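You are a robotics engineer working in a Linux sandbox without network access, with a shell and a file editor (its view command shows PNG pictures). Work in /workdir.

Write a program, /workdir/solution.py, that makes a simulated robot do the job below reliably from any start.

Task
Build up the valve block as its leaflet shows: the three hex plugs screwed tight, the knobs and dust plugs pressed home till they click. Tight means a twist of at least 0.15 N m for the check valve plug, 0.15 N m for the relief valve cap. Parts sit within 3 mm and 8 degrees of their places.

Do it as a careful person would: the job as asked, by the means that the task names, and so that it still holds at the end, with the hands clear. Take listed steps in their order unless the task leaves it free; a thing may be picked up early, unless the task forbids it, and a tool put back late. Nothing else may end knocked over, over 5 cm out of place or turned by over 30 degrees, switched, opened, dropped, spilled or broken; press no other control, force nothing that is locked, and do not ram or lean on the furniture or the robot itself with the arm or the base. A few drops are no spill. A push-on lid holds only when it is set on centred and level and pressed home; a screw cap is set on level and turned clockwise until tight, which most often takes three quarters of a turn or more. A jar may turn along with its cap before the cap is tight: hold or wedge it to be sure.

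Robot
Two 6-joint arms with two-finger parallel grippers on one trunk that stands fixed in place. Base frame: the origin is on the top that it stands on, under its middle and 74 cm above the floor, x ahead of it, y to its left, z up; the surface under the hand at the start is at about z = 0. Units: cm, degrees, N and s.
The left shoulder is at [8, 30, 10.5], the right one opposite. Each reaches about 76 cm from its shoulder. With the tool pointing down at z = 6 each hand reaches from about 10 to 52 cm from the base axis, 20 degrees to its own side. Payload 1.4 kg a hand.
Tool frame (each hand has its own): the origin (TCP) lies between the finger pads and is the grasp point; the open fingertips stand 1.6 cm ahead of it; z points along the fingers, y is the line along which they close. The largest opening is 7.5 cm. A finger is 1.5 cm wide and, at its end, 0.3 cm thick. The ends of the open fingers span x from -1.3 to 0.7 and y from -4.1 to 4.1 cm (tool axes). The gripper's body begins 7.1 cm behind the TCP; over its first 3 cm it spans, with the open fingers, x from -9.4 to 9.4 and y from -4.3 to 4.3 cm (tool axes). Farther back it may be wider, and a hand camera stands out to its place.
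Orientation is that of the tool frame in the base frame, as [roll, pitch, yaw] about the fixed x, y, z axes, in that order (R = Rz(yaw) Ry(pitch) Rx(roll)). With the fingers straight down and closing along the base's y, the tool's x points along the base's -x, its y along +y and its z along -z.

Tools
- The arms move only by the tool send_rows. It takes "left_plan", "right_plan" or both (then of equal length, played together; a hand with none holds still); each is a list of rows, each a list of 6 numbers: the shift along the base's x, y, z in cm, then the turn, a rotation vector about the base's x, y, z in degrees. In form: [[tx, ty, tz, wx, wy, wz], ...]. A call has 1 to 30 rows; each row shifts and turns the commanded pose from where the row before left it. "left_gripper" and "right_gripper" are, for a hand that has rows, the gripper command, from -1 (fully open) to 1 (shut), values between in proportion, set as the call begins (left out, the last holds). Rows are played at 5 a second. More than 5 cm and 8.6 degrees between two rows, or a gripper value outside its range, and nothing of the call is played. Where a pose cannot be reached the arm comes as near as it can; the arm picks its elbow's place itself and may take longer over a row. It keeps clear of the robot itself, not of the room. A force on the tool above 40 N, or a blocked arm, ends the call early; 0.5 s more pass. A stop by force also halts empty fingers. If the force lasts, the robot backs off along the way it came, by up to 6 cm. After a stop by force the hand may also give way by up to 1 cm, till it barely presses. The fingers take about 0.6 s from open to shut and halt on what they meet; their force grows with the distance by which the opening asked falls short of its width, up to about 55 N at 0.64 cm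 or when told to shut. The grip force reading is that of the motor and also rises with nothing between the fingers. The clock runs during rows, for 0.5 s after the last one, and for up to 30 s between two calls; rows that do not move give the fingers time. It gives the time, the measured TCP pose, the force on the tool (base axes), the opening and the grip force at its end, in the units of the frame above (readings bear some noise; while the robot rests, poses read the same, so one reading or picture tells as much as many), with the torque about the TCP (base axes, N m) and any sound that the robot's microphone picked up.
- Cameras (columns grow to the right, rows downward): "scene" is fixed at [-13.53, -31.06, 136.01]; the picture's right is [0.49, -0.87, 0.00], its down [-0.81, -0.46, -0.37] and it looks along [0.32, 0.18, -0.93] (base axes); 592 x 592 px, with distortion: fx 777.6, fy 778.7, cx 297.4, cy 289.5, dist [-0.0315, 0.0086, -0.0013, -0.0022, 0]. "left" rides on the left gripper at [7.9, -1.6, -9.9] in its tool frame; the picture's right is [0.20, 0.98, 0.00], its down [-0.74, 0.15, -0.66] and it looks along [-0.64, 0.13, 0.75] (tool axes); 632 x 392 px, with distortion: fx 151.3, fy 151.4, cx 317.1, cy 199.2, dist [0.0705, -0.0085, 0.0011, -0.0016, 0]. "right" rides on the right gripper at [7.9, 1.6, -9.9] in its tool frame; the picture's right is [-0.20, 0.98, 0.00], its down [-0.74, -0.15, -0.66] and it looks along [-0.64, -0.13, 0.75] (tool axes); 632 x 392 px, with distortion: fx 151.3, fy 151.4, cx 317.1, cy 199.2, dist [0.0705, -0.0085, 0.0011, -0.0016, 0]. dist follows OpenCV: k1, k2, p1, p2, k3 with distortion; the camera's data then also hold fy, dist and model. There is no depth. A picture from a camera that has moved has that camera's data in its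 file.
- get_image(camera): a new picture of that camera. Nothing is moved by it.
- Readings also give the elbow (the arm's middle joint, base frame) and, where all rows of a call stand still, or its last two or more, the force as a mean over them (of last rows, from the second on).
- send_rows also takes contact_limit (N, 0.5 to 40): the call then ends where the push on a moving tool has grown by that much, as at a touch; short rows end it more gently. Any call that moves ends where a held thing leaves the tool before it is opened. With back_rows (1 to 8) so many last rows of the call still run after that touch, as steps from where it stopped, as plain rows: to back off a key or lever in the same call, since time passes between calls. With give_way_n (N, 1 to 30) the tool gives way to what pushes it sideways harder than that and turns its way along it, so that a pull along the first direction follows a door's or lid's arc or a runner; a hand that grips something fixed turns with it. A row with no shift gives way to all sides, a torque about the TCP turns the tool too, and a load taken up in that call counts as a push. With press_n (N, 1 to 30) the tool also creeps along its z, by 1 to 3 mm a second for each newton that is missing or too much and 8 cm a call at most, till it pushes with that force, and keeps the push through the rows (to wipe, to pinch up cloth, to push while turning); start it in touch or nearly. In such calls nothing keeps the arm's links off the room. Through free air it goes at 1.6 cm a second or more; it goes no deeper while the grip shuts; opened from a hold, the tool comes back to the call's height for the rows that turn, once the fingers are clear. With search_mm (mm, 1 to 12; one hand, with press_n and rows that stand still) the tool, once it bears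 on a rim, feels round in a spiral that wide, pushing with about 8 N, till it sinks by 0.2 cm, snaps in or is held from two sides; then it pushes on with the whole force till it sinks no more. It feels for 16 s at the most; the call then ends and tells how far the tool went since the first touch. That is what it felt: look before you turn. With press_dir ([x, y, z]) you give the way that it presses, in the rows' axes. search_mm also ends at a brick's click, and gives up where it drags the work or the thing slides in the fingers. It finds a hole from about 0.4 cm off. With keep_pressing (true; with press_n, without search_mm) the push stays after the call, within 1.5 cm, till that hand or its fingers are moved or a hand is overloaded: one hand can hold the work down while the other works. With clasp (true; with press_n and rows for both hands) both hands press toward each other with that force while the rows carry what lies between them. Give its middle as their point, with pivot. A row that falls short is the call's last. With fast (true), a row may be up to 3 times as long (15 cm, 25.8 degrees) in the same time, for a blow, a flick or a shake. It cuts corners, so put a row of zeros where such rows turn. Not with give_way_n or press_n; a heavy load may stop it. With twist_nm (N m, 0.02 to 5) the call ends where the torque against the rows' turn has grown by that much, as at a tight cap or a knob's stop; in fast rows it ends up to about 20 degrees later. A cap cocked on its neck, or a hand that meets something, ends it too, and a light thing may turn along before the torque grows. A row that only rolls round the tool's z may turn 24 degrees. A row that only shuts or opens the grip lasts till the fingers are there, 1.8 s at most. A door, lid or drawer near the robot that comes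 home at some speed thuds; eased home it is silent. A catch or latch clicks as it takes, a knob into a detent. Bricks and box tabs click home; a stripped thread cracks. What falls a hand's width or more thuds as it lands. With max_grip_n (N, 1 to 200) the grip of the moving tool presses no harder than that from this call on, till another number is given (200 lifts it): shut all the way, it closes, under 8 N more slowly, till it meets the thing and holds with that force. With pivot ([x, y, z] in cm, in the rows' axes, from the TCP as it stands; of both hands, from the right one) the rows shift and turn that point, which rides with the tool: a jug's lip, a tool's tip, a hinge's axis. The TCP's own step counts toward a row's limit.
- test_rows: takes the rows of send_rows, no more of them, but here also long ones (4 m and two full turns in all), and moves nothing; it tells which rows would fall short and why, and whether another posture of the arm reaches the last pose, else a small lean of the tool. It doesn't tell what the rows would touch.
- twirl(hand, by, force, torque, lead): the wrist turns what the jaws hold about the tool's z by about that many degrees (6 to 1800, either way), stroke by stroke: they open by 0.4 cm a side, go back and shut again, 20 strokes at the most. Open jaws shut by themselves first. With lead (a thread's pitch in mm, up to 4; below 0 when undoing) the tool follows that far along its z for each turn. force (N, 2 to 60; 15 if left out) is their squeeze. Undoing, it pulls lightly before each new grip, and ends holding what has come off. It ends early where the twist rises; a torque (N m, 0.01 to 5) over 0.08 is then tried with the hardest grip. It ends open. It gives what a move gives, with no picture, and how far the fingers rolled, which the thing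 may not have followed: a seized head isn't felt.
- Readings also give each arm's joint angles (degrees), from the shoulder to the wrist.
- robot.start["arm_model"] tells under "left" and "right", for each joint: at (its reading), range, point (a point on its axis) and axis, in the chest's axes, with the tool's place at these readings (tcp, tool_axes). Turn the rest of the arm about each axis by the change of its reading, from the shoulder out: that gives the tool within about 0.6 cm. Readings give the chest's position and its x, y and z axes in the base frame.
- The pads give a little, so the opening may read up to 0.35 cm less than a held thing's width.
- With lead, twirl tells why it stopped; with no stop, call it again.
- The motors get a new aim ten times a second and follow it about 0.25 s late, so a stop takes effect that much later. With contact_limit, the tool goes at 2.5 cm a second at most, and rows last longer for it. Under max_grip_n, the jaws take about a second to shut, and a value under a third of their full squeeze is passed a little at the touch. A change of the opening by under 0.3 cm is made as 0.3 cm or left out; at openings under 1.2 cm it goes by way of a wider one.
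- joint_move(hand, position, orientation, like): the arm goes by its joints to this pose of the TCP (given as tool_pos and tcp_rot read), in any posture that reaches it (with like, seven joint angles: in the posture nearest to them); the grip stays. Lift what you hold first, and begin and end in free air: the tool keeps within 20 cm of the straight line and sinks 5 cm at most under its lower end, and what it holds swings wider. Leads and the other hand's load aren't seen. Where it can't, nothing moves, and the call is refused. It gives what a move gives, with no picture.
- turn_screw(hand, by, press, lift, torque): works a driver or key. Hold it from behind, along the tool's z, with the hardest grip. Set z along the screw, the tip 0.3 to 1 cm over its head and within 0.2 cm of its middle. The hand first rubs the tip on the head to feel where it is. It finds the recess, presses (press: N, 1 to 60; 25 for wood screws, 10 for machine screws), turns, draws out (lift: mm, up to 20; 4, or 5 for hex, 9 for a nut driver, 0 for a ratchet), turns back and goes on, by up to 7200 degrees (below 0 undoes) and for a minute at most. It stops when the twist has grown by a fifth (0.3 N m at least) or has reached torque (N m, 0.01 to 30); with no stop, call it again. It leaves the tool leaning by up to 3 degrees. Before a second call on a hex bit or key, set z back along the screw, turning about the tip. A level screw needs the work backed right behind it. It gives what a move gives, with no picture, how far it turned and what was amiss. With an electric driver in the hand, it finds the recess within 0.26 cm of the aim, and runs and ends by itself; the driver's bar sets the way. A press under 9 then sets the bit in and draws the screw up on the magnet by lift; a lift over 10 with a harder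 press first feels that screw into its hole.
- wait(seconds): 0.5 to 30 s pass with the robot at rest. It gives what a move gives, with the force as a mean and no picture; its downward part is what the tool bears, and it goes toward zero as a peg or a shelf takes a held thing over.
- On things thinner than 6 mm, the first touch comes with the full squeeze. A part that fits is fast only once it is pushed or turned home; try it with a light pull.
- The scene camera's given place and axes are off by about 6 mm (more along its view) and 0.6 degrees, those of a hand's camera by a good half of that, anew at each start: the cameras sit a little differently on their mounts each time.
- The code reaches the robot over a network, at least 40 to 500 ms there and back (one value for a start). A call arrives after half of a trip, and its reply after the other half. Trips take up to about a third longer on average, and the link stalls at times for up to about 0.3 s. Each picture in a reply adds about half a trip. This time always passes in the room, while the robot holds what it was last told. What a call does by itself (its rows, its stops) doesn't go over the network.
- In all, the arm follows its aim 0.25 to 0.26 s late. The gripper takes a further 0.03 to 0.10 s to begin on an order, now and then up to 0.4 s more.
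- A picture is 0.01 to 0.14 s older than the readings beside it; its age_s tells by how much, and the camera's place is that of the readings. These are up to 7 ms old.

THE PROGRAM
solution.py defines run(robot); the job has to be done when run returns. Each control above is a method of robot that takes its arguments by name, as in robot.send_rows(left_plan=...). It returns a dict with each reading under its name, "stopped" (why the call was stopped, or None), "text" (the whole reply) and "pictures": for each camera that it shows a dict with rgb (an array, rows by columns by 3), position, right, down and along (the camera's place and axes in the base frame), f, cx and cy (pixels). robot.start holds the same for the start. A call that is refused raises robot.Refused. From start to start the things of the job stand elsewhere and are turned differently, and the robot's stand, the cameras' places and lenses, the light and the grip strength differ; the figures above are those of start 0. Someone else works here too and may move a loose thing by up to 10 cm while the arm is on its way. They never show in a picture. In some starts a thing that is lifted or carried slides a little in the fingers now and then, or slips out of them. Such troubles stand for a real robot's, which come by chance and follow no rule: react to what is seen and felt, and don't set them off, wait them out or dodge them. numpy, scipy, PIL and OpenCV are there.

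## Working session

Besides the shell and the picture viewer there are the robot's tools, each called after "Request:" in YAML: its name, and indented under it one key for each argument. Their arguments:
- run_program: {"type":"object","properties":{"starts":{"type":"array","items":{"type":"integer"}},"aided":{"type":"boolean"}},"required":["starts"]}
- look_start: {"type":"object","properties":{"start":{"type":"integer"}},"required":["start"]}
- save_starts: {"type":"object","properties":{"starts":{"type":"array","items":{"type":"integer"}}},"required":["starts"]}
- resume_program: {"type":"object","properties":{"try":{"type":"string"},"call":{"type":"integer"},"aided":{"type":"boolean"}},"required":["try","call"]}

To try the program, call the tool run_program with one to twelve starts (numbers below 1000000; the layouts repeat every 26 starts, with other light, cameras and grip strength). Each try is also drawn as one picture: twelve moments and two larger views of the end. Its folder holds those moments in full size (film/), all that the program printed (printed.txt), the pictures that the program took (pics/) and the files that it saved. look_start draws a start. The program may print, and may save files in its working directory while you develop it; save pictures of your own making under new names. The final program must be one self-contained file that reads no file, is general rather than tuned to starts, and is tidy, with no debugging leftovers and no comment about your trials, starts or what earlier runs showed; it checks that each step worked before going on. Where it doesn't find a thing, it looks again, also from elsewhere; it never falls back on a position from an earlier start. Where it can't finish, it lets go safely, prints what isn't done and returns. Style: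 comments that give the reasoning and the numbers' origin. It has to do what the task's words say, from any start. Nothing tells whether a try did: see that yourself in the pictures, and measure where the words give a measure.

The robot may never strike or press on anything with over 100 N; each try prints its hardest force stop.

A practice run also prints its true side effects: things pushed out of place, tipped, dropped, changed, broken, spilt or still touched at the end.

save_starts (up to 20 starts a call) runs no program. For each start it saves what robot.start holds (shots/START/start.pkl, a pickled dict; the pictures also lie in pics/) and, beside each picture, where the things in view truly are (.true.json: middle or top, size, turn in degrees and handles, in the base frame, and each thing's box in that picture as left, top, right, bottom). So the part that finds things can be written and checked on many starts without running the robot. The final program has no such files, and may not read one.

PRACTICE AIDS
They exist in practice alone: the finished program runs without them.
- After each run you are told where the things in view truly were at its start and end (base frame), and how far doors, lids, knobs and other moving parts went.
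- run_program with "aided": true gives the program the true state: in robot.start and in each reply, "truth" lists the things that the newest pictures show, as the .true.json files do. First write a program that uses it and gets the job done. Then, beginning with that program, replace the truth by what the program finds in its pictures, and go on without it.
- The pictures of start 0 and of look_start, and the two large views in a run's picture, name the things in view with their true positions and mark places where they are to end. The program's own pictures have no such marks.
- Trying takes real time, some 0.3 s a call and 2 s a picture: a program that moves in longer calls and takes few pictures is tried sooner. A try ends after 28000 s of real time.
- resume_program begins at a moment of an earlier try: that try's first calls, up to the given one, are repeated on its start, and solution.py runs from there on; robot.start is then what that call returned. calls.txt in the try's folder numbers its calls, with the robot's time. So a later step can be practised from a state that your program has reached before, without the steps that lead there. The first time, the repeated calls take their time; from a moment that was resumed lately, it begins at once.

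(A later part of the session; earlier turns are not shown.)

```bash
cd /workdir && cat src/70_handle.py
```

```text
# ---------------------------------------------------------------------------------------------
# Taking parts, standing them up and handing them on
# ---------------------------------------------------------------------------------------------

BITE = 0.45  # the fingertips end this far past the point at which they pinch
GIVE = 0.05  # by this much a light touch reads too deep
TILTS = np.array([0, 12, -12, 24, -24, 34, -34, 43])  # beyond these the hand meets the bench
HEADINGS = np.arange(0, 360, 10)

# left: the part's tilt after the hand has done what it can to right it; risk: the share of the
# cost that is due to tight gaps and earlier failures; direct: it can go straight to its seat.
Grip = namedtuple("Grip", "arm point axes joints opening left risk cost axis askew direct")


def tips_beyond(axes, way, width=0.0):
    """How far the fingertips' corners reach that way, from the point at which they pinch."""
    corners = axes @ np.array([[x, 0, BITE + 0.15] for x in (FRONT, FINGER[0, 1])]).T
    return (way @ corners).max(-1) + np.abs(axes[..., 1] @ way) * width / 2


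def ring_grips(ring):
    """An O-ring would fold if squeezed across, so it is taken by its cord.

    On its peg, the hand is rolled to bring one finger under its outside.
    """
    rolls = (25, -25) if ring.perched else (0,)
    axes = np.array([aimed(HEADINGS, tilt, roll) for tilt in (0, 14, -14, 26) for roll in rolls])
    side = np.resize([-1, 1], len(axes))[:, None, None]
    cord = ring.centre + (ring.kind.radius - 0.5) * side * unit(axes[..., 1] * [1, 1, 0])
    return cord - (TIP - 0.1) * axes[..., 2], axes, ring.kind.width


def square_grips(part, floor):
    """Tool points, axes and the part's width, as [style, heading], with the pads square to it.

    In one style the part sits alike in the hand.
    """
    kind, headings, width = part.kind, HEADINGS, part.kind.width
    if kind in RINGS:
        return ring_grips(part)
    if abs(part.axis[2]) < 0.99 and kind is not KNOB:
        headings = np.degrees(np.arctan2(part.axis[1], part.axis[0])) + np.array([0, 180])
    if part.axis[2] < 0.99:
        width = 2 * kind.radius
    axes = aimed(headings, TILTS[:, None])
    heights = np.full(axes.shape[:2], kind.waist)
    if kind.hem:
        heights = np.where(axes[..., 2] @ part.axis < 0.1, np.minimum(
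            kind.hem + tips_beyond(axes, -part.axis), kind.length + 0.1), kind.length / 2)
    pinch = part.at(heights)
    pinch[..., 2] = np.maximum(pinch[..., 2], floor + 0.15 + tips_beyond(axes, -UP))
    return pinch - (TIP - BITE) * axes[..., 2], axes, width


def askew_grips(part, floor, axes, aside):
    """Tool points and openings for any axes, and whether the pads get far enough round the part.

    It may lie that far off to one side; then one finger rakes it to the middle.
    """
    kind, rise = part.kind, np.outer(axes[..., 1] @ part.axis, UP)
    near, far = kind.depth(rise), kind.depth(-rise)
    height = kind.waist if part.axis[2] > 0.99 else kind.length / 2
    pinch = part.at(height) + axes[..., 1] * (
        aside + (far - near) / 2 - (height - kind.length / 2) * rise[:, 2])[:, None]
    openings = near + far + 2 * np.abs(aside) + 0.7
    lift = np.maximum(floor + 0.15 + tips_beyond(axes, -UP, openings + 0.3) - pinch[:, 2], 0)
    sound = (lift < 0.45) & (openings <= WIDE) & (openings * np.abs(axes[:, 2, 1]) < 1.8)
    return pinch + np.outer(lift, UP) - (TIP - BITE) * axes[..., 2], openings, sound


def gripped(part, point, axes):
    """A part in the tool frame, once the pads have pushed it to the middle and square to them."""
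    held, kind = part.seen_from(point, axes), part.kind
    if kind is KNOB:
        held.centre[1] -= held.at(kind.waist)[1]
    elif kind not in RINGS:
        held.centre[1], held.axis = 0, -UP if kind is BALL else unit(held.axis * [1, 0, 1])
    return held


def awkward(joints):
    """A cost that prefers postures with the wrist near the middle of its range."""
    return np.abs(joints[..., 5]) / 100 + np.abs(joints[..., 4] - 90) / 60


class Handler(Bench):
    """Finds a part and ends up holding it upright in a hand that can bring it to its seat."""

    def __init__(self, robot):
        super().__init__(robot)
        self.finder = Finder(self.room)
        self.failures = []  # the grips that did not work

    # -- planning

    def usable(self, arm, points, axes, opening, skip=(), rise=2.5, margin=3.0):
        """Joint angles at tool poses and straight above them, and the least gap on the way."""
        gaps, joints = np.full(len(points), -9.0), np.zeros((len(points), 2, 6))
        good = (axes[:, 2, 2] < -0.5) & (norm((points - arm.base)[:, :2]) < 62)
        if good.any():
            low, reached = arm.solve(points[good], axes[good], margin=margin)
            joints[good, 0] = low
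            good[good] = reached
        if good.any():
            high, reached = arm.solve(points[good] + rise * UP, axes[good], joints[good, 0], margin)
            joints[good, 1] = high
            good[good] = reached
        if good.any():
            way = np.concatenate([joints[good], joints[good].mean(1, keepdims=True)], 1)
            opening = np.broadcast_to(opening, good.shape)[good, None]
            gaps[good] = self.room.clearance(arm, way, opening, skip=skip).min(1)
        return joints, gaps

    @staticmethod
    def first_reachable(arm, joints, order, sink=0.6):
        """The first of these pairs of postures that the robot lets the arm take."""
        return next((i for i in order[:25] if arm.can_reach(joints[i, ::-1], sink=sink)), None)

    def put_poses(self, arm, held, seat, margin=3.0):
        """Tool axes and postures that hold a part over its seat, spun about it, best first."""
        tool = np.array([0.0, 1.0, 0.0])
        tool = unit(tool - (tool @ held.axis) * held.axis)
        axes = turn(np.outer(HEADINGS, UP)) @ np.array([np.cross(tool, held.axis), tool, held.axis])
        points = seat.point(seat.aim) - axes @ held.at(0)
        # The gaps are judged with the fingertips just clear of the block.
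        lowest = (points[:, None] + fingertips(held.kind.width) @ transposed(axes))[..., 2].min()
        lift = max(TOP + 0.2 - lowest, 0)
        joints, gaps = self.usable(arm, points + lift * UP, axes, held.kind.width + 0.6, (),
                                   max(seat.rim, 0) + 2.0 - seat.aim - lift, margin)
        cost = awkward(joints[:, 0]) + norm(joints[:, 1] - arm.joints) / 400
        cost -= np.minimum(gaps, 0.5)
        order = [i for i in cost.argsort() if gaps[i] > 0]
        return axes[order], joints[order]

    def plan_grip(self, part, seat, like=None):
        """The best way to take a part: straight to its seat, or else on to a free place.

        With like, the hand is there already and keeps near that grip.
        """
        ways = [(0.0, partial(self.plain_grips, 1.3)), (0.7, partial(self.plain_grips, 0.7))]
        if part.kind not in RINGS and not (part.perched and part.centre[2] > 2):
            ways.append((2.0, self.cornered_grips))
        options = []
        for cost, way in ways:
            grips = [grip._replace(cost=grip.cost + cost)
                     for arm in ([like.arm] if like else self.able)
                     for grip in way(arm, part, seat, like)]
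            grips.sort(key=lambda grip: grip.cost)
            options += grips[:12]
            if grips and grips[0].risk < 1.2:
                break
        options.sort(key=lambda grip: grip.cost)
        for slack, grip in product((0.6, 0.25), options):
            if grip.arm.can_reach(grip.joints[::-1], slack, slack):
                part.axis = grip.axis
                return grip
        raise Trouble(f"there is no way to take the {part.kind.name}")

    def destined(self, grip, part, seat, fits, style=0):
        """A grip with the note whether it leads straight to the seat; fits caches that by style."""
        if style not in fits:
            held = gripped(part, grip.point, grip.axes)
            fits[style] = len(self.put_poses(grip.arm, held, seat, 4.5)[1]) > 1
        # A spool that is put down has to lie, and is hard to get upright again.
        detour = 0 if fits[style] else 30 if part.kind is SPOOL else 4
        return grip._replace(direct=fits[style], cost=grip.cost + detour)

    def plain_grips(self, room, arm, part, seat, like):
        """Yields clear grips with the pads square to the part, and open by that much beyond it."""
        kind, upright = part.kind, part.axis[2] > 0.99
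        # What has lodged in a bore leans by an unknown angle, so it is stood on the bench first.
        ready = (upright or kind is SPOOL) and not (part.perched and kind in MOUTHS)
        for axis in [part.axis] + [-part.axis] * (kind.reversible and not upright):
            posed = copy.copy(part)
            posed.axis = axis
            points, axes, width = square_grips(posed, max(part.foot, self.room.level(part.centre)))
            styles = np.indices(points.shape[:2])[0]
            fits = {} if ready else dict.fromkeys(styles[:, 0], False)
            keep = norm(turn_of(axes @ like.axes.T)) < 11 if like else styles >= 0
            grips = self.rate(arm, posed, points[keep], axes[keep], np.full(keep.sum(), width + room))
            for i, grip in grips[0].items():
                yield self.destined(grip, posed, seat, fits, styles[keep][i])

    def cornered_grips(self, arm, part, seat, like):
        """Yields unlike grips for a part in a tight spot, only to get it out of there.

        The gaps are too narrow for a grid to hit, so the best of random grips are varied on.
        """
        random, found = self.room.random, []
        axes = aimed(*random.uniform([0, -38, -30], [360, 46, 30], (1500, 3)).T)
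        if like:
            axes = turn(random.normal(0, 2, (200, 3))) @ like.axes
        aside = random.uniform(-2.5, 2.5, len(axes)) * random.integers(2, size=len(axes))
        floor = max(part.foot, self.room.level(part.centre))
        for spread in (1.5, 1) if like else (7, 5, 3, 2, 2):
            points, openings, sound = askew_grips(part, floor, axes, aside)
            axes, aside = axes[sound], aside[sound]
            grips, gaps = self.rate(arm, part, points[sound], axes, openings[sound], True)
            costs = 100 - gaps
            for i, grip in grips.items():
                costs[i] = grip.cost + abs(aside[i]) / 2
                found.append(grip._replace(cost=costs[i]))
            if gaps.max(initial=-9) < -3:
                break
            best = costs.argsort()[:40].repeat(8)
            noise = random.normal(0, spread, (len(best), 4))
            axes, aside = turn(noise[:, :3]) @ axes[best], aside[best] + noise[:, 3] / 15
        fits = {} if part.kind is BALL else {0: False}
        while found:
            best = min(found, key=lambda grip: grip.cost)
            yield self.destined(best, part, seat, fits)
            found = [grip for grip in found if np.abs(grip.joints - best.joints).max() > 5]

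    def rate(self, arm, part, points, axes, openings, askew=False):
        """The grips that keep clear of everything else, by their numbers, and all their gaps."""
        joints, gaps = self.usable(arm, points, axes, openings, [part])
        least = 0.01 if part.kind in RINGS else 0.1
        for share in (0.67, 0.33) * askew:  # nothing else may lie between the fingers
            if (clear := gaps > least).any():
                gaps[clear] = np.minimum(gaps[clear], self.room.clearance(
                    arm, joints[clear, 0], share * openings[clear], skip=[part]))
        clear = np.flatnonzero(gaps > least)
        if not len(clear):
            return {}, gaps
        points, axes, joints, openings = points[clear], axes[clear], joints[clear], openings[clear]
        # Where the bench itself is the nearest thing, the gap to the others is what counts.
        higher = self.usable(arm, points + 0.6 * UP, axes, openings, [part])[1]
        risks = (2 * np.maximum(0.6 - gaps[clear], 0) + 1.5 * (1 - higher.clip(0, 1))
                 + np.maximum(1.5 - arm.own_gap(joints[:, 0]), 0))
        for failed in self.failures:
            risks += 2.0 * ((norm(points - failed.point) < 1.5)
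                            & (norm(turn_of(axes @ failed.axes.T)) < 25))
        eyes = points + 2.5 * UP + axes @ arm.nominal_eye
        blind = meets_box(eyes, unit(part.centre - eyes), norm(part.centre - eyes),
                          self.block.origin * [1, 1, 0], self.block.axes,
                          np.r_[BLOCK_HALF, TOP] + 0.6) & (part.foot < TOP - 1)
        left = tilt_of(apply(aimed(0, np.arange(-39, 46, 3)), (part.axis @ axes)[:, None])).min(1)
        costs = (risks + tilt_of(-axes[..., 2]) / 15 + awkward(joints[:, 0]) + 1.5 * blind
                 + norm(part.centre - arm.base) / 30 + (part.axis[2] < 0.99) * left / 4)
        return {i: Grip(arm, *row, part.axis, askew, False) for i, *row
                in zip(clear, points, axes, joints, openings, left, risks, costs)}, gaps

    def free_places(self, giver, seat):
        """Places on the bench with room all round, best for the hand nearest to the seat."""
        x, y = np.meshgrid(np.arange(15, 45, 2.0), np.arange(-42, 43, 2.0) + self.block.origin[1])
        places = np.c_[x.ravel(), y.ravel(), np.zeros(x.size)]
        room = np.min([box_distance(places + UP, *box) - 2 * (box[2][2] > 5)
                       for box in self.room.boxes()]
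                      + [rod_distance(places + UP, *rod) for rod in self.room.rods()], axis=0)
        taker = min(self.able, key=lambda arm: norm(arm.base - seat.point(0)))
        cost = -np.minimum(room, 6) + norm(places - giver.pose()[0]) / 20
        for arm in (giver, taker):
            cost += np.maximum(np.abs(norm(places - arm.base) - 29) - 6, 0) * 0.6
        return places[[i for i in cost.argsort() if room[i] > 2.5]]

    # -- doing

    def touch(self, grip):
        """Feels for the bench or the tray near a grip. Gives how much higher the hand really is.

        Away from the block the arm's height is off by up to 1 cm. The fingers go down on either
        side of the part if there is room, or else on a free spot near it.
        """
        arm, opening, options = grip.arm, min(grip.opening + 0.8, WIDE), []
        shifts = np.vstack([np.zeros(3)] + [radius * circle(12) for radius in (3.5, 5, 7, 10)])
        lean = np.degrees(np.cross(grip.axes[:, 2], -UP))
        for share in (0, 0.5):
            axes = turn(share * lean) @ grip.axes
            tips = fingertips(opening) @ axes.T
            points = grip.point + TIP * (grip.axes - axes)[:, 2] + shifts
            levels = self.room.level(points[:, None, None] + tips[:, None] + 0.8 * circle(6))
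            floors = levels.max((1, 2))
            points[:, 2] = floors + 0.7 - tips[:, 2].min()
            joints, gaps = self.usable(arm, points, np.tile(axes, (len(points), 1, 1)), opening)
            good = (gaps > 0.5) & (levels.min((1, 2)) == floors) & np.isin(floors, (0, TRAY_TOP))
            cost = norm(shifts) + 6 * share + 3 * np.maximum(2 - arm.own_gap(joints[:, 0]), 0)
            cost += self.room.random.uniform(0, 5 * (len(self.failures) > 1), len(cost))
            options += [(cost[i], share or norm(shifts[i]), floors[i], joints[i])
                        for i in np.flatnonzero(good)]
        options.sort(key=lambda option: option[0])
        i = self.first_reachable(arm, np.array([option[3] for option in options]),
                                 range(len(options)), 2.0)
        if i is None:
            return 0.0
        _, detour, floor, joints = options[i]
        if detour:
            self.travel(arm, joints[1], opening, rest=1)
        arm.slide(*arm.pose(joints[0]), speed=6.0, opening=opening, free=False)
        felt = arm.feel(0.45, 2.0, firm=True)
        point, axes = felt or arm.pose()
        error = floor - GIVE - (point + fingertips(arm.width) @ axes.T)[:, 2].min()
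        if not felt or abs(error) > 1.3:
            raise Trouble("the fingers did not find the bench")
        arm.correct(error * UP)
        if detour:
            arm.rise(3.0)
            self.travel(arm, grip.joints[1], grip.opening, rest=1)
        return error

    def take(self, grip, part, view):
        """From above the part that a view has shown: down, shut, and up again with it."""
        arm, kind, planned = grip.arm, part.kind, part.centre
        ring = kind in RINGS
        if part.centre[2] < TOP - 1:
            ray = part.centre - view.eye  # seen from higher up, a part lies farther off
            part.centre = part.centre - self.touch(grip) * (view.arm is arm) * ray * [1, 1, 0] / ray[2]
        arm.slide(grip.point + part.centre - planned + 1.4 * UP, grip.axes, speed=6.0, rest=3,
                  opening=grip.opening)
        view = self.snap(arm)
        found = self.finder.locate([view], part, 0.8)
        if found.seen:
            part.centre = found.centre
        elif found.views and kind is not SPOOL:
            raise Trouble(f"the {kind.name} is no longer there")
        point = grip.point + part.centre - planned
        stop = point + 0.5 * ring * UP  # the last bit presses on the O-ring's peg
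        if arm.slide(stop, grip.axes, speed=4.0, rest=3):
            arm.settle(stop, grip.axes, 0.08, height=0.13)
        if norm(arm.miss(stop, grip.axes, TIP * UP)[0]) > 0.45:
            raise Trouble(f"something keeps the fingers from the {kind.name}")
        if ring:
            arm.slide(point, grip.axes, speed=2.0, rest=3, free=False)
        held = gripped(part, *arm.pose())
        arm.shut(kind.squeeze)
        # The pads give by about 0.1 cm; a hexagon may be held by its corners.
        least, most = (0.25, 0.85) if ring else (kind.width - 0.4, 1.1 * kind.width + 0.1)
        if part.axis[2] < 0.99 or grip.askew:
            least, most = 0.6 * kind.width, min(grip.opening - 0.2, 2 * kind.radius + kind.length)
        if not least < arm.width < most:
            width = arm.width
            arm.let_go(grip.opening)
            self.finder.blanks.append(part.centre)
            raise Trouble(f"the fingers shut to {width} cm, which is no {kind.name}")
        arm.load, arm.held_width = held, arm.width
        arm.slide(point + 2.3 * UP, grip.axes, speed=5.0, rest=3, free=False)
        self.finder.forget(part)
        if part.perched:
            self.finder.emptied.append(part.centre)
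            self.room.pegs += [(part.centre - 0.5 * UP, UP, 1.3, 0.9)] * ring
        if kind not in (BALL, SPOOL):  # these mirror the fingers, and show where they are not
            arm.load = self.finder.in_hand(arm, self.snap(arm))
        arm.correct(-arm.local)

    def release(self, arm, opening=None, rise=2.5):
        arm.let_go(opening or arm.width + 0.7)
        arm.rise(rise)
        arm.correct(-arm.local)

    def rest_poses(self, arm, seat, tilt):
        """Tool poses that put the held part down at that tilt, with their costs.

        From 22 degrees a part rights itself. A knob that is not upright would roll back, so it
        is rested in one of the block's ports, which holds it at any tilt.
        """
        held, kind = arm.load, arm.load.kind
        axes = aimed(0, np.arange(-46, 50, 3.0))
        if kind in RINGS:
            side = unit(np.cross(held.axis, [1, 0, 0]))
            axes = np.array([[np.cross(side, held.axis), side, held.axis]])
        miss = np.abs(tilt_of(axes @ held.axis) - tilt)
        keep = miss < (22 if tilt == 0 else miss.min() + 15 if kind is KNOB else 5)
        axes = (turn(np.outer(HEADINGS[::2], UP))[:, None] @ axes[keep]).reshape(-1, 3, 3)
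        miss = np.tile(miss[keep], len(HEADINGS[::2]))
        if kind is KNOB and tilt:  # a ball of 1.4 cm in a hole of 1.03 cm
            places = np.array([place for place in self.block.point(list(PORTS.values()))
                               if all(norm(part.centre - place) > 3 for part in self.room.parts)])
            points = places[:, None] + 0.97 * UP - axes @ held.at(kind.waist)
        else:
            places = self.free_places(arm, seat)[:48:4]
            drop = np.maximum(kind.depth(axes @ held.axis) - (axes @ held.centre)[:, 2],
                              -(fingertips(arm.width + 0.7) @ transposed(axes))[..., 2].min(1))
            points = places[:, None] - (axes @ held.centre) * [1, 1, 0] + np.outer(drop + 0.03, UP)
        cost = np.maximum(miss, 2) / 3 + np.arange(len(places))[:, None] / 4
        return points.reshape(-1, 3), np.tile(axes, (len(places), 1, 1)), cost.ravel()

    def plan_rest(self, arm, seat):
        """Where to put the held part: upright, or else so that the next grip gets it further."""
        held, kind = arm.load, arm.load.kind
        for tilt in (0, 1) if kind is KNOB else kind.rests:
            points, axes, cost = self.rest_poses(arm, seat, tilt)
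            if not len(points):
                continue
            joints, gaps = self.usable(arm, points + 0.1 * UP, axes, arm.width + 1.2)
            cost += awkward(joints[:, 0]) - np.minimum(arm.own_gap(joints[:, 0]), 3)
            cost += self.room.random.uniform(0, 2 if tilt else 0, len(cost))
            options = []
            for i in [i for i in cost.argsort() if gaps[i] > 0][:12]:
                part = held.posed(points[i], axes[i])
                if tilt == 0:
                    part = Part(kind, np.r_[part.centre[:2], kind.length / 2])
                try:
                    left = self.plan_grip(part, seat).left if tilt else 0
                except Trouble:
                    left = 180
                if arm.can_reach(joints[i, ::-1]):
                    options.append((left, points[i], axes[i], joints[i, 1], part))
                    if left < max(18, tilt_of(part.axis) - 72):
                        break
            if options:
                return min(options, key=lambda option: option[0])[1:]
        raise Trouble(f"there is no place for the {kind.name}")

    def set_down(self, arm, seat):
        """Puts the held part on a free place, as upright as the hand can tilt it."""
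        point, axes, above, part = self.plan_rest(arm, seat)
        part.perched = part.centre[2] > TOP
        self.travel(arm, above)
        if part.perched:
            self.align(arm, part.centre)
        arm.slide(point + 0.6 * UP, axes, speed=5.0, rest=3)
        if part.perched:
            arm.settle(point + 0.6 * UP, axes, 0.12)
        arm.feel(0.35, 2.0)
        arm.follow([arm.joints], free=False)  # takes the weight off it
        part.gain = part.match = 2.0
        self.finder.finds.append({part.kind: part})
        self.release(arm, arm.width + 1.2)
        self.finder.share_out()
        return part

    def take_stock(self, views=()):
        """Looks all over the bench for the furniture and for the loose parts."""
        views = [*views, *self.survey(views=views)]
        find_furniture(self.room, views)
        self.finder.finds = [find for find in self.finder.finds
                             if best_of(find).kind is KNOB or not best_of(find).perched]
        self.finder.share_out()
        self.finder.look_in_trays(views, True)
        self.finder.discover(views)
        return views

    def search(self, kind, near=None):
        """Looks round a place, then all over the bench, till a missing part of that kind shows."""
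        finder, missing = self.finder, self.finder.missing(kind)
        if not missing:
            return
        for radius in () if near is None else (13, 26):
            for view in self.survey(near, radius):
                finder.look_in_trays([view], False)
                finder.discover([view])
                if finder.missing(kind) < missing:
                    return
        views = self.take_stock()
        if finder.missing(kind) == missing:  # the block's holes and marks mislead, so it is last
            finder.discover(views, [TOP], [kind])

    def confirm(self, part, arm):
        """A fresh view of a part, if possible from where the hand is, and the part as it shows."""
        view = self.snap(arm)
        if not self.finder.shows(view, part):
            view = self.look_at(part)
        return view, self.finder.recheck(part, [view]) if self.finder.shows(view, part) else part

    def examine(self, part, views=()):
        """Looks at a part from three sides to tell how it lies, or where it has gone."""
        views = list(views)
        while len(views) < 3:
            views.append(self.look_at(part, views))
        if self.finder.recheck(part, views) is None:
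            self.finder.discover(views)

    def fetch(self, seat):
        """Gives the arm that holds the seat's part, upright and within reach of the seat."""
        kind, examined, spot = seat.kind, np.full(3, np.inf), None
        missing = min(self.finder.missing(kind), self.finder.loose[kind] - 1)
        for _ in range(24):
            if self.finder.missing(kind) > missing:
                self.search(kind, spot)
                missing = self.finder.missing(kind)
            parts = [part for part in self.room.parts if part.kind is kind]
            if not parts:
                break
            # Of a pair, the left one goes to the left seat.
            part = min(parts, key=lambda part: -part.centre[1] * seat.bore[1] if spot is None
                       else norm(part.centre - spot))
            spot = part.centre
            try:
                grip = self.plan_grip(part, seat)
            except Trouble:
                if norm(spot - examined) < 1.5:
                    self.finder.blanks.append(spot)
                    raise
                self.examine(part)
                examined = spot
                continue
            self.travel(grip.arm, grip.joints[1], grip.opening)
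            view, fresh = self.confirm(part, grip.arm)
            if fresh is None or fresh.kind is not kind:
                continue
            spot = fresh.centre
            if fresh.doubtful and norm(spot - examined) > 1.5:
                self.examine(fresh, [view])
                examined = spot
            elif (norm(spot - part.centre) < 1.2 and abs(fresh.axis @ part.axis) > 0.9
                  and abs(fresh.axis[2] - part.axis[2]) < 0.2):
                try:
                    grip = self.plan_grip(fresh, seat, grip)
                except Trouble:
                    continue
                if np.abs(grip.joints[1] - grip.arm.joints).max() > (1 if grip.askew else 4):
                    self.travel(grip.arm, grip.joints[1], grip.opening, rest=1)
                self.failures.append(grip)
                self.take(grip, fresh, view)
                self.failures.pop()
                if grip.direct:
                    return grip.arm
                spot, examined = self.set_down(grip.arm, seat).centre, np.full(3, np.inf)
        raise Trouble(f"no {kind.name} could be taken")
```

```bash
cd /workdir && cat src/80_job.py && cat dev/job.py && cat dev/ed.py
```

```text
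# ---------------------------------------------------------------------------------------------
# The job
# ---------------------------------------------------------------------------------------------


class Seat:
    """Where a part goes. Heights are those of the part's lower end over the block's top.

    A part that misses its hole stops at the rim, one that is commanded to the aim and gets
    below enough is in, and rest is where it ends up. Readings of a touch are 0.2 cm too deep.
    """

    def __init__(self, block, kind, bore, rim, aim, enough, rest):
        self.block, self.kind, self.bore = block, kind, bore
        self.rim, self.aim, self.enough, self.rest = rim, aim, enough, rest
        self.drops = rest < -2  # the part falls down its bore once it is let go
        self.filled = self.done = False

    def point(self, height):
        return self.block.point(self.bore) + height * UP

    def part(self, height=None):
        height = self.rest if height is None else height
        return Part(self.kind, self.point(height + self.kind.length / 2))


# The leaflet's steps 2 to 9: part, bores, and the heights rim, aim, enough and rest.
LEAFLET = [
    (POPPET, [RELIEF_BORE], -0.5, -1.2, -0.8, -5.9),
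    (BALL, CHECK_BORES, -0.2, -0.55, -0.2, -4.95),
    (RELIEF_SPRING, [RELIEF_BORE], -SEAT, -1.6, -1.1, -4.05),
    (CHECK_SPRING, CHECK_BORES, -SEAT, -1.45, -1.05, -3.4),
    (RELIEF_RING, [RELIEF_BORE], 0.2, 0.2, 0.8, -0.42),
    (CHECK_RING, CHECK_BORES, 0.2, 0.2, 0.8, -0.42),
    (RELIEF_CAP, [RELIEF_BORE], 0.05, -1.2, -0.55, -1.3),
    (CHECK_PLUG, CHECK_BORES, 0.05, -1.2, -0.55, -1.3),
    (RETURN_SPRING, SPOOL_BORES, 0.0, -1.1, -0.7, -5.9),
    (SPOOL, SPOOL_BORES, 0.0, -3.2, -0.7, -3.65),
    (KNOB, SPOOL_BORES, 4.05, 3.1, 3.45, 2.85),
    (DUST_PLUGS["red"], [PORTS["red"]], 0.0, -1.0, -0.6, -1.0),
    (DUST_PLUGS["blue"], [PORTS["blue"]], 0.0, -1.0, -0.6, -1.0)]
SCREWED = (RELIEF_CAP, CHECK_PLUG)
CLICKED = (KNOB, *DUST_PLUGS.values())
# The depth and the radius of the opening through which each coloured part drops.
MOUTHS = {POPPET: (SEAT, 1.24), RELIEF_SPRING: (SEAT, 1.24), CHECK_SPRING: (SEAT, 1.04),
          RETURN_SPRING: (0.0, 0.81)}

# Where to try when a part misses its hole, along the tool's x and y. Holes take a part from
# about 0.15 cm off, and the pads tell its y better than the camera tells its x.
HOPS = [(0, 0), (0.2, 0), (-0.2, 0), (0, 0.18), (0, -0.18), (0.4, 0), (-0.4, 0),
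        (0.2, 0.2), (-0.2, -0.2), (0.2, -0.2), (-0.2, 0.2)]


class Job(Handler):
    """Builds the parts in, one seat after the other."""

    def __init__(self, robot):
        super().__init__(robot)
        self.seats = []

    def hover(self, arm, seat):
        """Holds the part over its seat; gives the tool's axes."""
        axes, joints = self.put_poses(arm, arm.load, seat, 2.0)
        i = self.first_reachable(arm, joints, range(len(joints)))
        if i is None:
            raise Trouble(f"the {seat.kind.name} cannot be brought to its seat in this grip")
        self.travel(arm, joints[i, 1], rest=1)
        arm.slide(seat.point(max(seat.rim, 0) + 1.2) - axes[i] @ arm.load.at(0), axes[i],
                  speed=5.0, rest=4)
        view = self.align(arm, arm.load.posed(*arm.pose()).at(0))
        if seat.kind.colour != "steel":  # it may have slid in the fingers on the way
            found = self.finder.in_hand(arm, view, 0.85)
            if found.match > 0.45 and norm(found.centre - arm.load.centre) > 0.25:
                arm.load = found
        return axes[i]

    def lower(self, arm, seat):
        """Lowers the held part into its hole, trying round about where it meets the rim."""
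        axes, end = self.hover(arm, seat), arm.load.at(0)
        side = unit(axes[:, 1] * [1, 1, 0])

        def pose(height, hop):
            return seat.point(height) - axes @ end + np.array(hop) @ [np.cross(side, UP), side]

        depth = max(seat.aim, seat.rim - 1.2)
        for hop in HOPS:
            arm.slide(pose(seat.rim + 0.6, hop), axes, speed=4.0, rest=2, free=False)
            arm.slide(pose(seat.rim + 0.25, hop), axes, speed=3.0, rest=3)
            arm.settle(pose(seat.rim + 0.25, hop), axes, 0.05, end, 0.2)
            arm.slide(pose(depth, hop), axes, speed=2.5, rest=3, free=False)
            lag = self.height(arm) - depth
            if lag > 0.25 and arm.force[2] < 3.5:  # the joints stick; nothing is in the way
                arm.slide(pose(depth - lag + 0.1, hop), axes, speed=2.5, rest=3, free=False)
            # What is to drop down its bore must hang free, or it has only slid in the fingers.
            if self.height(arm) < seat.enough and not (seat.drops and arm.force[2] > 4.5):
                if seat.aim < depth - 0.1:
                    arm.slide(pose(seat.aim, hop), axes, speed=3.0, rest=3, free=False)
                return
        raise Trouble(f"the {seat.kind.name} does not go in")

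    @staticmethod
    def height(arm):
        return arm.load.posed(*arm.pose()).at(0)[2] - TOP

    def over(self, point, headings, opening):
        """The arm and the heading, of these, with which the fingers reach a point on the block."""
        options = []
        for arm in self.able:
            joints, gaps = self.usable(arm, np.tile(point + 0.2 * UP, (len(headings), 1)),
                                       aimed(headings), opening, self.room.fitted, 2.3)
            costs = awkward(joints[:, 0]) + np.arange(len(headings)) / 8 + 0.7 * arm.folded
            i = self.first_reachable(arm, joints, [i for i in costs.argsort() if gaps[i] > 0])
            if i is not None:
                options.append((costs[i], arm, headings[i], joints[i, 1]))
        if not options:
            raise Trouble("no hand reaches that place on the block")
        _, arm, heading, joints = min(options, key=lambda option: option[0])
        self.travel(arm, joints, opening)
        return arm, aimed(heading)

    def ring_offset(self, arm, seat):
        """How far off its seat an O-ring seems to lie, if the hand's camera shows it at all."""
        view, home, ring = self.fitted_view(self.snap(arm)), seat.part(), seat.part()
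        for starts in (np.zeros((1, 3)), 2.2 * circle(8)):
            if not ring.seen:
                ring = max((self.finder.locate([view], Part(seat.kind, home.centre + start), 1.3)
                            for start in starts), key=lambda part: part.gain)
                ring = self.finder.locate([view], self.finder.locate([view], ring), 0.3)
        return [ring.centre - home.centre] if ring.seen else []

    def centre_ring(self, arm, seat):
        """Tells whether an O-ring lies flat in its seat; one that rides on the rim is wiped in.

        Such a ring is raised and off to one side. From one side the two may cancel, so it is
        looked at from two. Then the fingers shut just over the block's top, along the line on
        which it is off, till they are as far apart as it is wide, and it drops in.
        """
        width, middle = 2 * seat.kind.radius, seat.point(TIP + 0.2)
        for _ in range(7):
            offsets = self.ring_offset(arm, seat)
            behind = np.degrees(np.arctan2(*arm.pose()[1][1::-1, 0]))
            arm, _ = self.over(middle, behind + np.array([0, 30, -30, 60, -60, 90, -90]), WIDE)
            offsets += self.ring_offset(arm, seat)
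            if not offsets:
                return False
            if norm(offsets).max() < 0.2:  # a seated one measures up to 0.15 cm off
                return True
            way, far = unit(np.mean(offsets, 0)), norm(offsets).max()
            point = middle + way * max(far - 1.4, 0)
            heading = np.degrees(np.arctan2(way[1], way[0])) + np.array(
                [side + swing for swing in (0, 15, -15, 30, -30) for side in (90, -90)])
            arm, axes = self.over(point, heading, min(width + 2 * far + 0.9, WIDE))
            self.align(arm, point)
            arm.slide(point + 0.4 * UP, axes, speed=5.0, rest=3)
            arm.settle(point, axes, 0.06, height=0.1)
            arm.shut(14, width - 0.1)
            self.release(arm, width + 0.6)
        raise Trouble(f"the {seat.kind.name} does not lie flat")

    def press_home(self, arm, seat):
        """Presses in steps till the click; push fits here take up to about 25 N."""
        joints = arm.joints
        for force in (8, 14, 20, 26, 31, 35):
            arm.push(joints, force)
            if "snap" in arm.heard:
                break
        arm.follow([joints], speed=6.0, free=False)
        if "snap" not in arm.heard:
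            raise Trouble(f"the {seat.kind.name} did not click")

    def tighten(self, seat):
        """Screws a plug in by strokes of whole flats; tells whether it was there to be turned."""
        kind, options = seat.kind, []
        opening, angles = 2 * kind.radius + 0.6, np.arange(-180, 181, 10)
        point = seat.point(0.85 + TIP + 0.15)  # the fingertips just over the flange
        for arm in self.able:
            outward = np.degrees(np.arctan2(*(point - arm.base)[1::-1]))
            joints, gaps = self.usable(arm, np.tile(point, (len(angles), 1)), aimed(outward + angles),
                                       opening, self.room.fitted[-1:], 1.8)
            for first, flats in product(range(len(angles)), (1, 2, 3)):
                span = slice(first, first + 6 * flats + 1)
                if first + 6 * flats < len(angles) and gaps[span].min() > 0.1:
                    options.append((awkward(joints[span, 0]).max() - 2 * flats
                                    + 0.5 * arm.folded,
                                    arm, outward + angles[span][::-1], joints[span][::-1]))
        options.sort(key=lambda option: option[0])
        for _, arm, headings, joints in options[:30]:
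            if arm.can_reach([joints[0, 1], *joints[::2, 0]]):
                break
        else:
            raise Trouble(f"the {kind.name} cannot be turned")
        self.travel(arm, joints[0, 1], opening)
        self.align(arm, point)
        turned = 0
        while turned < 2000:
            arm.slide(point, aimed(headings[0]), speed=5.0, rest=3)
            arm.settle(point, aimed(headings[0]), 0.12, height=0.15)
            if norm(arm.miss(point, aimed(headings[0]), TIP * UP)[0]) > 0.45:
                raise Trouble(f"something keeps the fingers from the {kind.name}'s head")
            arm.shut(20)
            if arm.width < 0.5 * kind.width:
                self.release(arm, opening)
                return False
            if arm.reply["stopped"] or not kind.width - 0.5 < arm.width < kind.width + 0.3:
                raise Trouble(f"the fingers do not hold the {kind.name}'s head")
            for heading in headings[3::3]:
                turned += 30
                free = arm.slide(point - 0.15 * UP, aimed(heading), speed=8.0, rest=2, free=False,
                                 twist_nm=0.3)
                if (not free or abs(self.twist(arm)) > 0.22) and self.is_tight(arm):
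                    self.release(arm, opening)
                    return True
            arm.let_go(opening)
            for heading in headings[::-6][1:-1]:
                arm.slide(point, aimed(heading), speed=15.0, rest=0)
        raise Trouble(f"the {kind.name} does not get tight")

    @staticmethod
    def twist(arm):
        return arm.reply[arm.hand + "_torque"][2]

    def is_tight(self, arm):
        """Turns on gently. The wrist's friction is about 0.1 N m of what the torque reads."""
        point, axes = arm.pose()
        for angle in range(2, 21, 2):
            arm.slide(point, turn(-angle * UP) @ axes, speed=8.0, rest=3, free=False)
            if self.twist(arm) > 0.36:
                return True
        return False

    def book(self, seat, filled):
        """Notes that a seat has got its part, or has not after all."""
        seat.filled = filled
        self.room.fitted = [seat.part() for seat in self.seats if seat.filled]
        self.finder.loose[seat.kind] += -1 if filled else 1
        self.finder.share_out()

    def place(self, seat):
        """Brings a part to its seat, and lets go of it once it is in."""
        arm = self.fetch(seat)
        arm.heard = ""
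        try:
            self.lower(arm, seat)
            if seat.kind in CLICKED:
                self.press_home(arm, seat)
        except Trouble:
            if seat.kind is KNOB and arm.load is not None:
                # Its hole is somewhere underneath, and will show when it is turned over.
                arm.load.tip(-arm.load.axis)
            raise
        self.book(seat, True)
        self.release(arm, rise=4.0 if seat.kind is SPOOL else 2.5)
        return arm

    def has_dropped(self, arm, seat):
        """Whether a coloured part has gone down its bore; one that has not is loose again."""
        view, (depth, radius) = self.fitted_view(self.snap(arm)), MOUTHS[seat.kind]
        if not self.finder.sticks_out(view, seat.kind, seat.point(-depth), radius):
            return True
        stuck = self.finder.locate([view], seat.part(seat.aim), 0.6)
        stuck.perched = True
        lying = self.finder.identify([view], stuck.centre, TOP, [seat.kind]).get(seat.kind, stuck)
        part = max(stuck, lying, key=lambda part: part.gain)
        if part.match > 0.35:
            self.finder.finds.append({seat.kind: part})
        return part.match <= 0.35

    def is_in(self, seat, arm):
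        """Sees a part home that has been let go. The others were felt or heard going in."""
        if seat.kind in SCREWED:
            return self.tighten(seat)
        if seat.kind not in (*RINGS, *MOUTHS):
            return True
        arm = arm or self.over(seat.point(TIP + 0.2), HEADINGS[::3], WIDE)[0]
        return self.centre_ring(arm, seat) if seat.kind in RINGS else self.has_dropped(arm, seat)

    def fit(self, seat):
        """Builds one part in. After a trouble it goes on from where it was."""
        if not self.is_in(seat, None if seat.filled else self.place(seat)):
            self.book(seat, False)
            self.search(seat.kind, seat.point(0))
            raise Trouble(f"the {seat.kind.name} is not in its seat")
        seat.done = True

    def recover(self, seat, trouble):
        """Gets both hands empty and clear, and looks for a part that has fallen."""
        for arm in self.able:
            if arm.load is not None and isinstance(trouble, Dropped):
                place, missing = arm.load.posed(*arm.pose()).centre, self.finder.missing(seat.kind)
                self.release(arm, arm.held_width + 0.7, 1.5)
                self.search(seat.kind, place)
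                # What fell right over its bore and is nowhere else has gone into it.
                if (0 < missing == self.finder.missing(seat.kind) and seat.kind not in CLICKED
                        and norm((place - seat.point(0))[:2]) < 1.5):
                    self.book(seat, True)
            elif arm.load is not None:
                arm.rise(2.5)
                arm.correct(-arm.local)
                self.set_down(arm, seat)
            elif not arm.folded:
                self.release(arm, arm.width + 0.5)

    def persist(self, seat):
        """Tries a step till it is done, with a fresh look at everything after every third try."""
        trouble, self.failures = None, []
        for attempt in range(10):
            try:
                if trouble is not None:
                    self.recover(seat, trouble)
                if attempt % 3 == 0 and attempt and not seat.filled:
                    self.take_stock()
                return self.fit(seat)
            except Trouble as new:
                trouble = new
        raise trouble

    def prepare(self):
        self.bearings()
        self.take_stock(self.views)
        self.seats = [Seat(self.block, kind, bore, *heights)
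                      for kind, bores, *heights in LEAFLET for bore in bores]

    def build(self):
        for seat in self.seats:
            if not seat.done:
                self.persist(seat)

    def stand_back(self):
        """Lets go of what is held, on the bench if that can be done, and folds both arms away."""
        for arm in self.arms:
            if arm.load is not None:
                with suppress(Trouble):
                    self.set_down(arm, next(seat for seat in self.seats if not seat.done))
            if arm.load is not None:
                with suppress(Trouble):
                    arm.feel(0.5, 8.0)
                self.release(arm)
        for arm in sorted(self.arms, key=lambda arm: arm.folded) * 2:
            with suppress(Trouble):
                self.travel(arm, arm.home)


def run(robot):
    job = Job(robot)
    try:
        job.prepare()
        job.build()
        print("The valve block is built up.")
    except Trouble as trouble:
        left = [seat.kind.name for seat in job.seats if not seat.done]
        print(f"Stopped, as {trouble}. Not built in: {', '.join(left) or 'any part'}.")
    finally:
        job.stand_back()
# ---- tracing of the real job (dev only)
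Grip.__new__.__defaults__=(0,0,0,0)
def _t(p,name,lim=99):
    T=[t for t in (_STATE['truth'] or []) if name.endswith(t['name'])]
    t=min(T,key=lambda t:norm(p-t['centre'])) if T else None
    return t if t is not None and norm(p-t['centre'])<lim else None
def _s(x):
    if isinstance(x,Part): return f"<{x.kind.name} {np.round(x.centre,2)} t{tilt_of(x.axis):.0f} g{x.gain:.1f} m{x.match:.2f}>"
    if isinstance(x,Arm): return x.hand
    if isinstance(x,Seat): return f"[{x.kind.name} {x.bore[1]:+.1f}]"
    if isinstance(x,Grip): return f"grip({x.arm.hand} tilt {tilt_of(-x.axes[:,2]):.0f} op {x.opening:.1f} direct {x.direct} askew {x.askew} risk {x.risk:.1f} left {x.left:.0f} q {np.round(x.joints[0])})"
    if isinstance(x,View): return f"pic{getattr(x,'number','')}"
    if isinstance(x,Kind): return x.name
    if isinstance(x,(tuple,list)): return ' '.join(_s(y) for y in x[:6])
    if isinstance(x,np.ndarray): return str(np.round(x,2)) if x.size<=3 else ''
    return str(x)[:120]
def _trace(cls,name,after=None,before=None,quiet=False):
    f=cls.__dict__.get(name)
    if f is None: return
    def g(self,*a,**k):
        if before: before(self,*a)
        try: r=f(self,*a,**k)
        except Trouble as e:
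            if not hasattr(e,'seen'): note('  !!',name,type(e).__name__,e); e.seen=1
            raise
        x=after(self,r,*a) if after else ''
        if not quiet: note('  '+name,_s(a),'->',_s(r),'|',x if x is not None else '')
        return r
    setattr(cls,name,g)
def _vs(part):
    t=part and _t(part.centre,part.kind.name,12)
    return t and f"truth-belief {np.round(t['centre']-part.centre,2)} tilt {t['tilt']}"
def _held(job,arm,err=0):
    if arm.load is None: return ''
    p,A=arm.pose(); c=arm.load.posed(p,A).centre+err; t=_t(c,arm.load.kind.name,4)
    return f"pic{_STATE['pics']} w {arm.width} "+(f"truth-belief(tool) {np.round((t['centre']-c)@A,2)} tilt {t['tilt']}" if t else '')
_snap=Bench.snap
def _sn(self,arm):
    v=_snap(self,arm); _LASTV[0]=v; d=_VIEWS[-1]
    d.update(load=None if arm.load is None else (arm.load.kind.name,arm.load.centre.copy(),arm.load.axis.copy()),why=[f.name for f in _tb.extract_stack()[-7:-1] if f.name!='g'],
             parts=[(p.kind.name,p.centre.copy(),p.axis.copy(),p.perched) for p in self.room.parts],fitted=[(p.kind.name,p.centre.copy()) for p in self.room.fitted],seat=_STATE.get('seat'))
    return v
Bench.snap=_sn
def _fit0(job,seat):
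    _STATE['seat']=(seat.kind.name,seat.bore); note('FIT',_s(seat),'cpu',round(_time.process_time()))
    if SNAPS: save(job,_s(seat))
def _fit1(job,r,seat):
    t=_t(seat.part().centre,seat.kind.name,5); return f"pic{_STATE['pics']} "+(f"truth {np.round(t['centre']-seat.part().centre,2)} tilt {t['tilt']}" if t else 'no truth')
_trace(Job,'fit',_fit1,_fit0)
_trace(Job,'tighten',lambda j,r,seat:(j.snap(max(j.arms,key=lambda a:norm(a.joints-a.home))) and _fit1(j,r,seat)))
_trace(Job,'is_tight',lambda j,r,arm:(j.twist(arm),arm.width))
def _again(j,arm): return f' local {np.round(arm.local,2)}'
_inh=Finder.in_hand; _LASTV=[0]
_trace(Job,'hover',lambda j,r,arm,seat:_held(j,arm)+_again(j,arm))
_trace(Handler,'touch'); _trace(Job,'over'); _trace(Job,'centre_ring'); _trace(Job,'ring_offset',lambda j,r,arm,seat:_fit1(j,r,seat)); _trace(Job,'has_dropped'); _trace(Handler,'take_stock',before=lambda j,*a:note('  STOCK'),quiet=True); _trace(Handler,'examine')
_loc=Finder.locate
def _lo(f,views,part,*a):
    r=_loc(f,views,part,*a)
    if _tb.extract_stack()[-2].name in('take',): note('    look',_s(r),'shift',r and r.centre-part.centre,_vs(r))
    return r
Finder.locate=_lo
_trace(Job,'lower'); _trace(Job,'press_home'); _trace(Job,'recover',before=lambda j,*a:note('  RECOVER'),quiet=True)
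_trace(Handler,'plan_grip',quiet=True); _trace(Handler,'set_down'); _trace(Handler,'search',before=lambda j,*a:note('  SEARCH',_s(a)))
_trace(Handler,'take',lambda j,r,grip,*a:_held(j,grip.arm)); _trace(Bench,'look_at'); _trace(Bench,'travel',quiet=True); _trace(Handler,'fetch',quiet=True)
_trace(Finder,'recheck',lambda f,r,part,view:str(_vs(r or part))+(' DOUBT' if r and r.doubtful else ''))
_trace(Finder,'find_hole',lambda f,r,k,v:k.axis); _trace(Handler,'plan_rest')
_trace(Finder,'in_hand',lambda f,r,arm,*a:f"shift {np.round(r.centre-arm.load.centre,2)}")
_trace(Arm,'push',lambda a,r,*x:(a.load.posed(*a.pose()).at(0).round(2).tolist(),a.reply[a.hand+'_wrist_force'],a.reply.get('heard'),a.width))
_h=Job.height; _HC=[0]
def _hh(arm):
    r=_h(arm)
    if _HC[0]!=_STATE['calls']: note('    height',r,arm.load.posed(*arm.pose()).at(0),arm.reply[arm.hand+'_wrist_force'],arm.reply.get('heard') or '')
    _HC[0]=_STATE['calls']; return r
Job.height=staticmethod(_hh)
_send=Arm.send
def _sd(self,*a,**k):
    try: return _send(self,*a,**k)
    finally:
        r=self.reply
        if r['stopped'] and 'torque grew' not in r['stopped'] or 'out of reach' in r['text']: note('    STOP',self.hand,r['stopped'],[l for l in r['text'].split('\n') if 'reach' in l])
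        if r.get('heard'): note('    heard',r['heard'])
Arm.send=_sd
SNAPS=True
def _prep(job,r): 
    keep(job); note('block',job.block.origin,'able',[a.hand for a in job.able],'cpu',round(_time.process_time()))
    for p in job.room.parts: note('   ',_s(p))
_trace(Job,'prepare',_prep,quiet=True)
def _main(robot):
    if 'RESUME' in globals():
        job=load(robot,*RESUME); keep(job)
        try: job.build(); print('built')
        except Trouble as e: print('Not done:',e)
        job.stand_back()
    elif 'MODE' in globals(): MODE(robot)
    else: _run(robot)
def edit(path,*pairs):
    path=path if path.startswith('/') else __import__('glob').glob('/workdir/src/'+path+'*')[0]
    s=open(path).read()
    for p in pairs:
        if len(p)==2:
            a,b=p; assert s.count(a)==1,(path,a,s.count(a)); s=s.replace(a,b)
        else:
            a,z,b=p; assert s.count(a)==1,(path,a,s.count(a)); i=s.index(a); j=s.index(z,i+1) if z else len(s); s=s[:i]+b+s[j:]
    open(path,'w').write(s)
```

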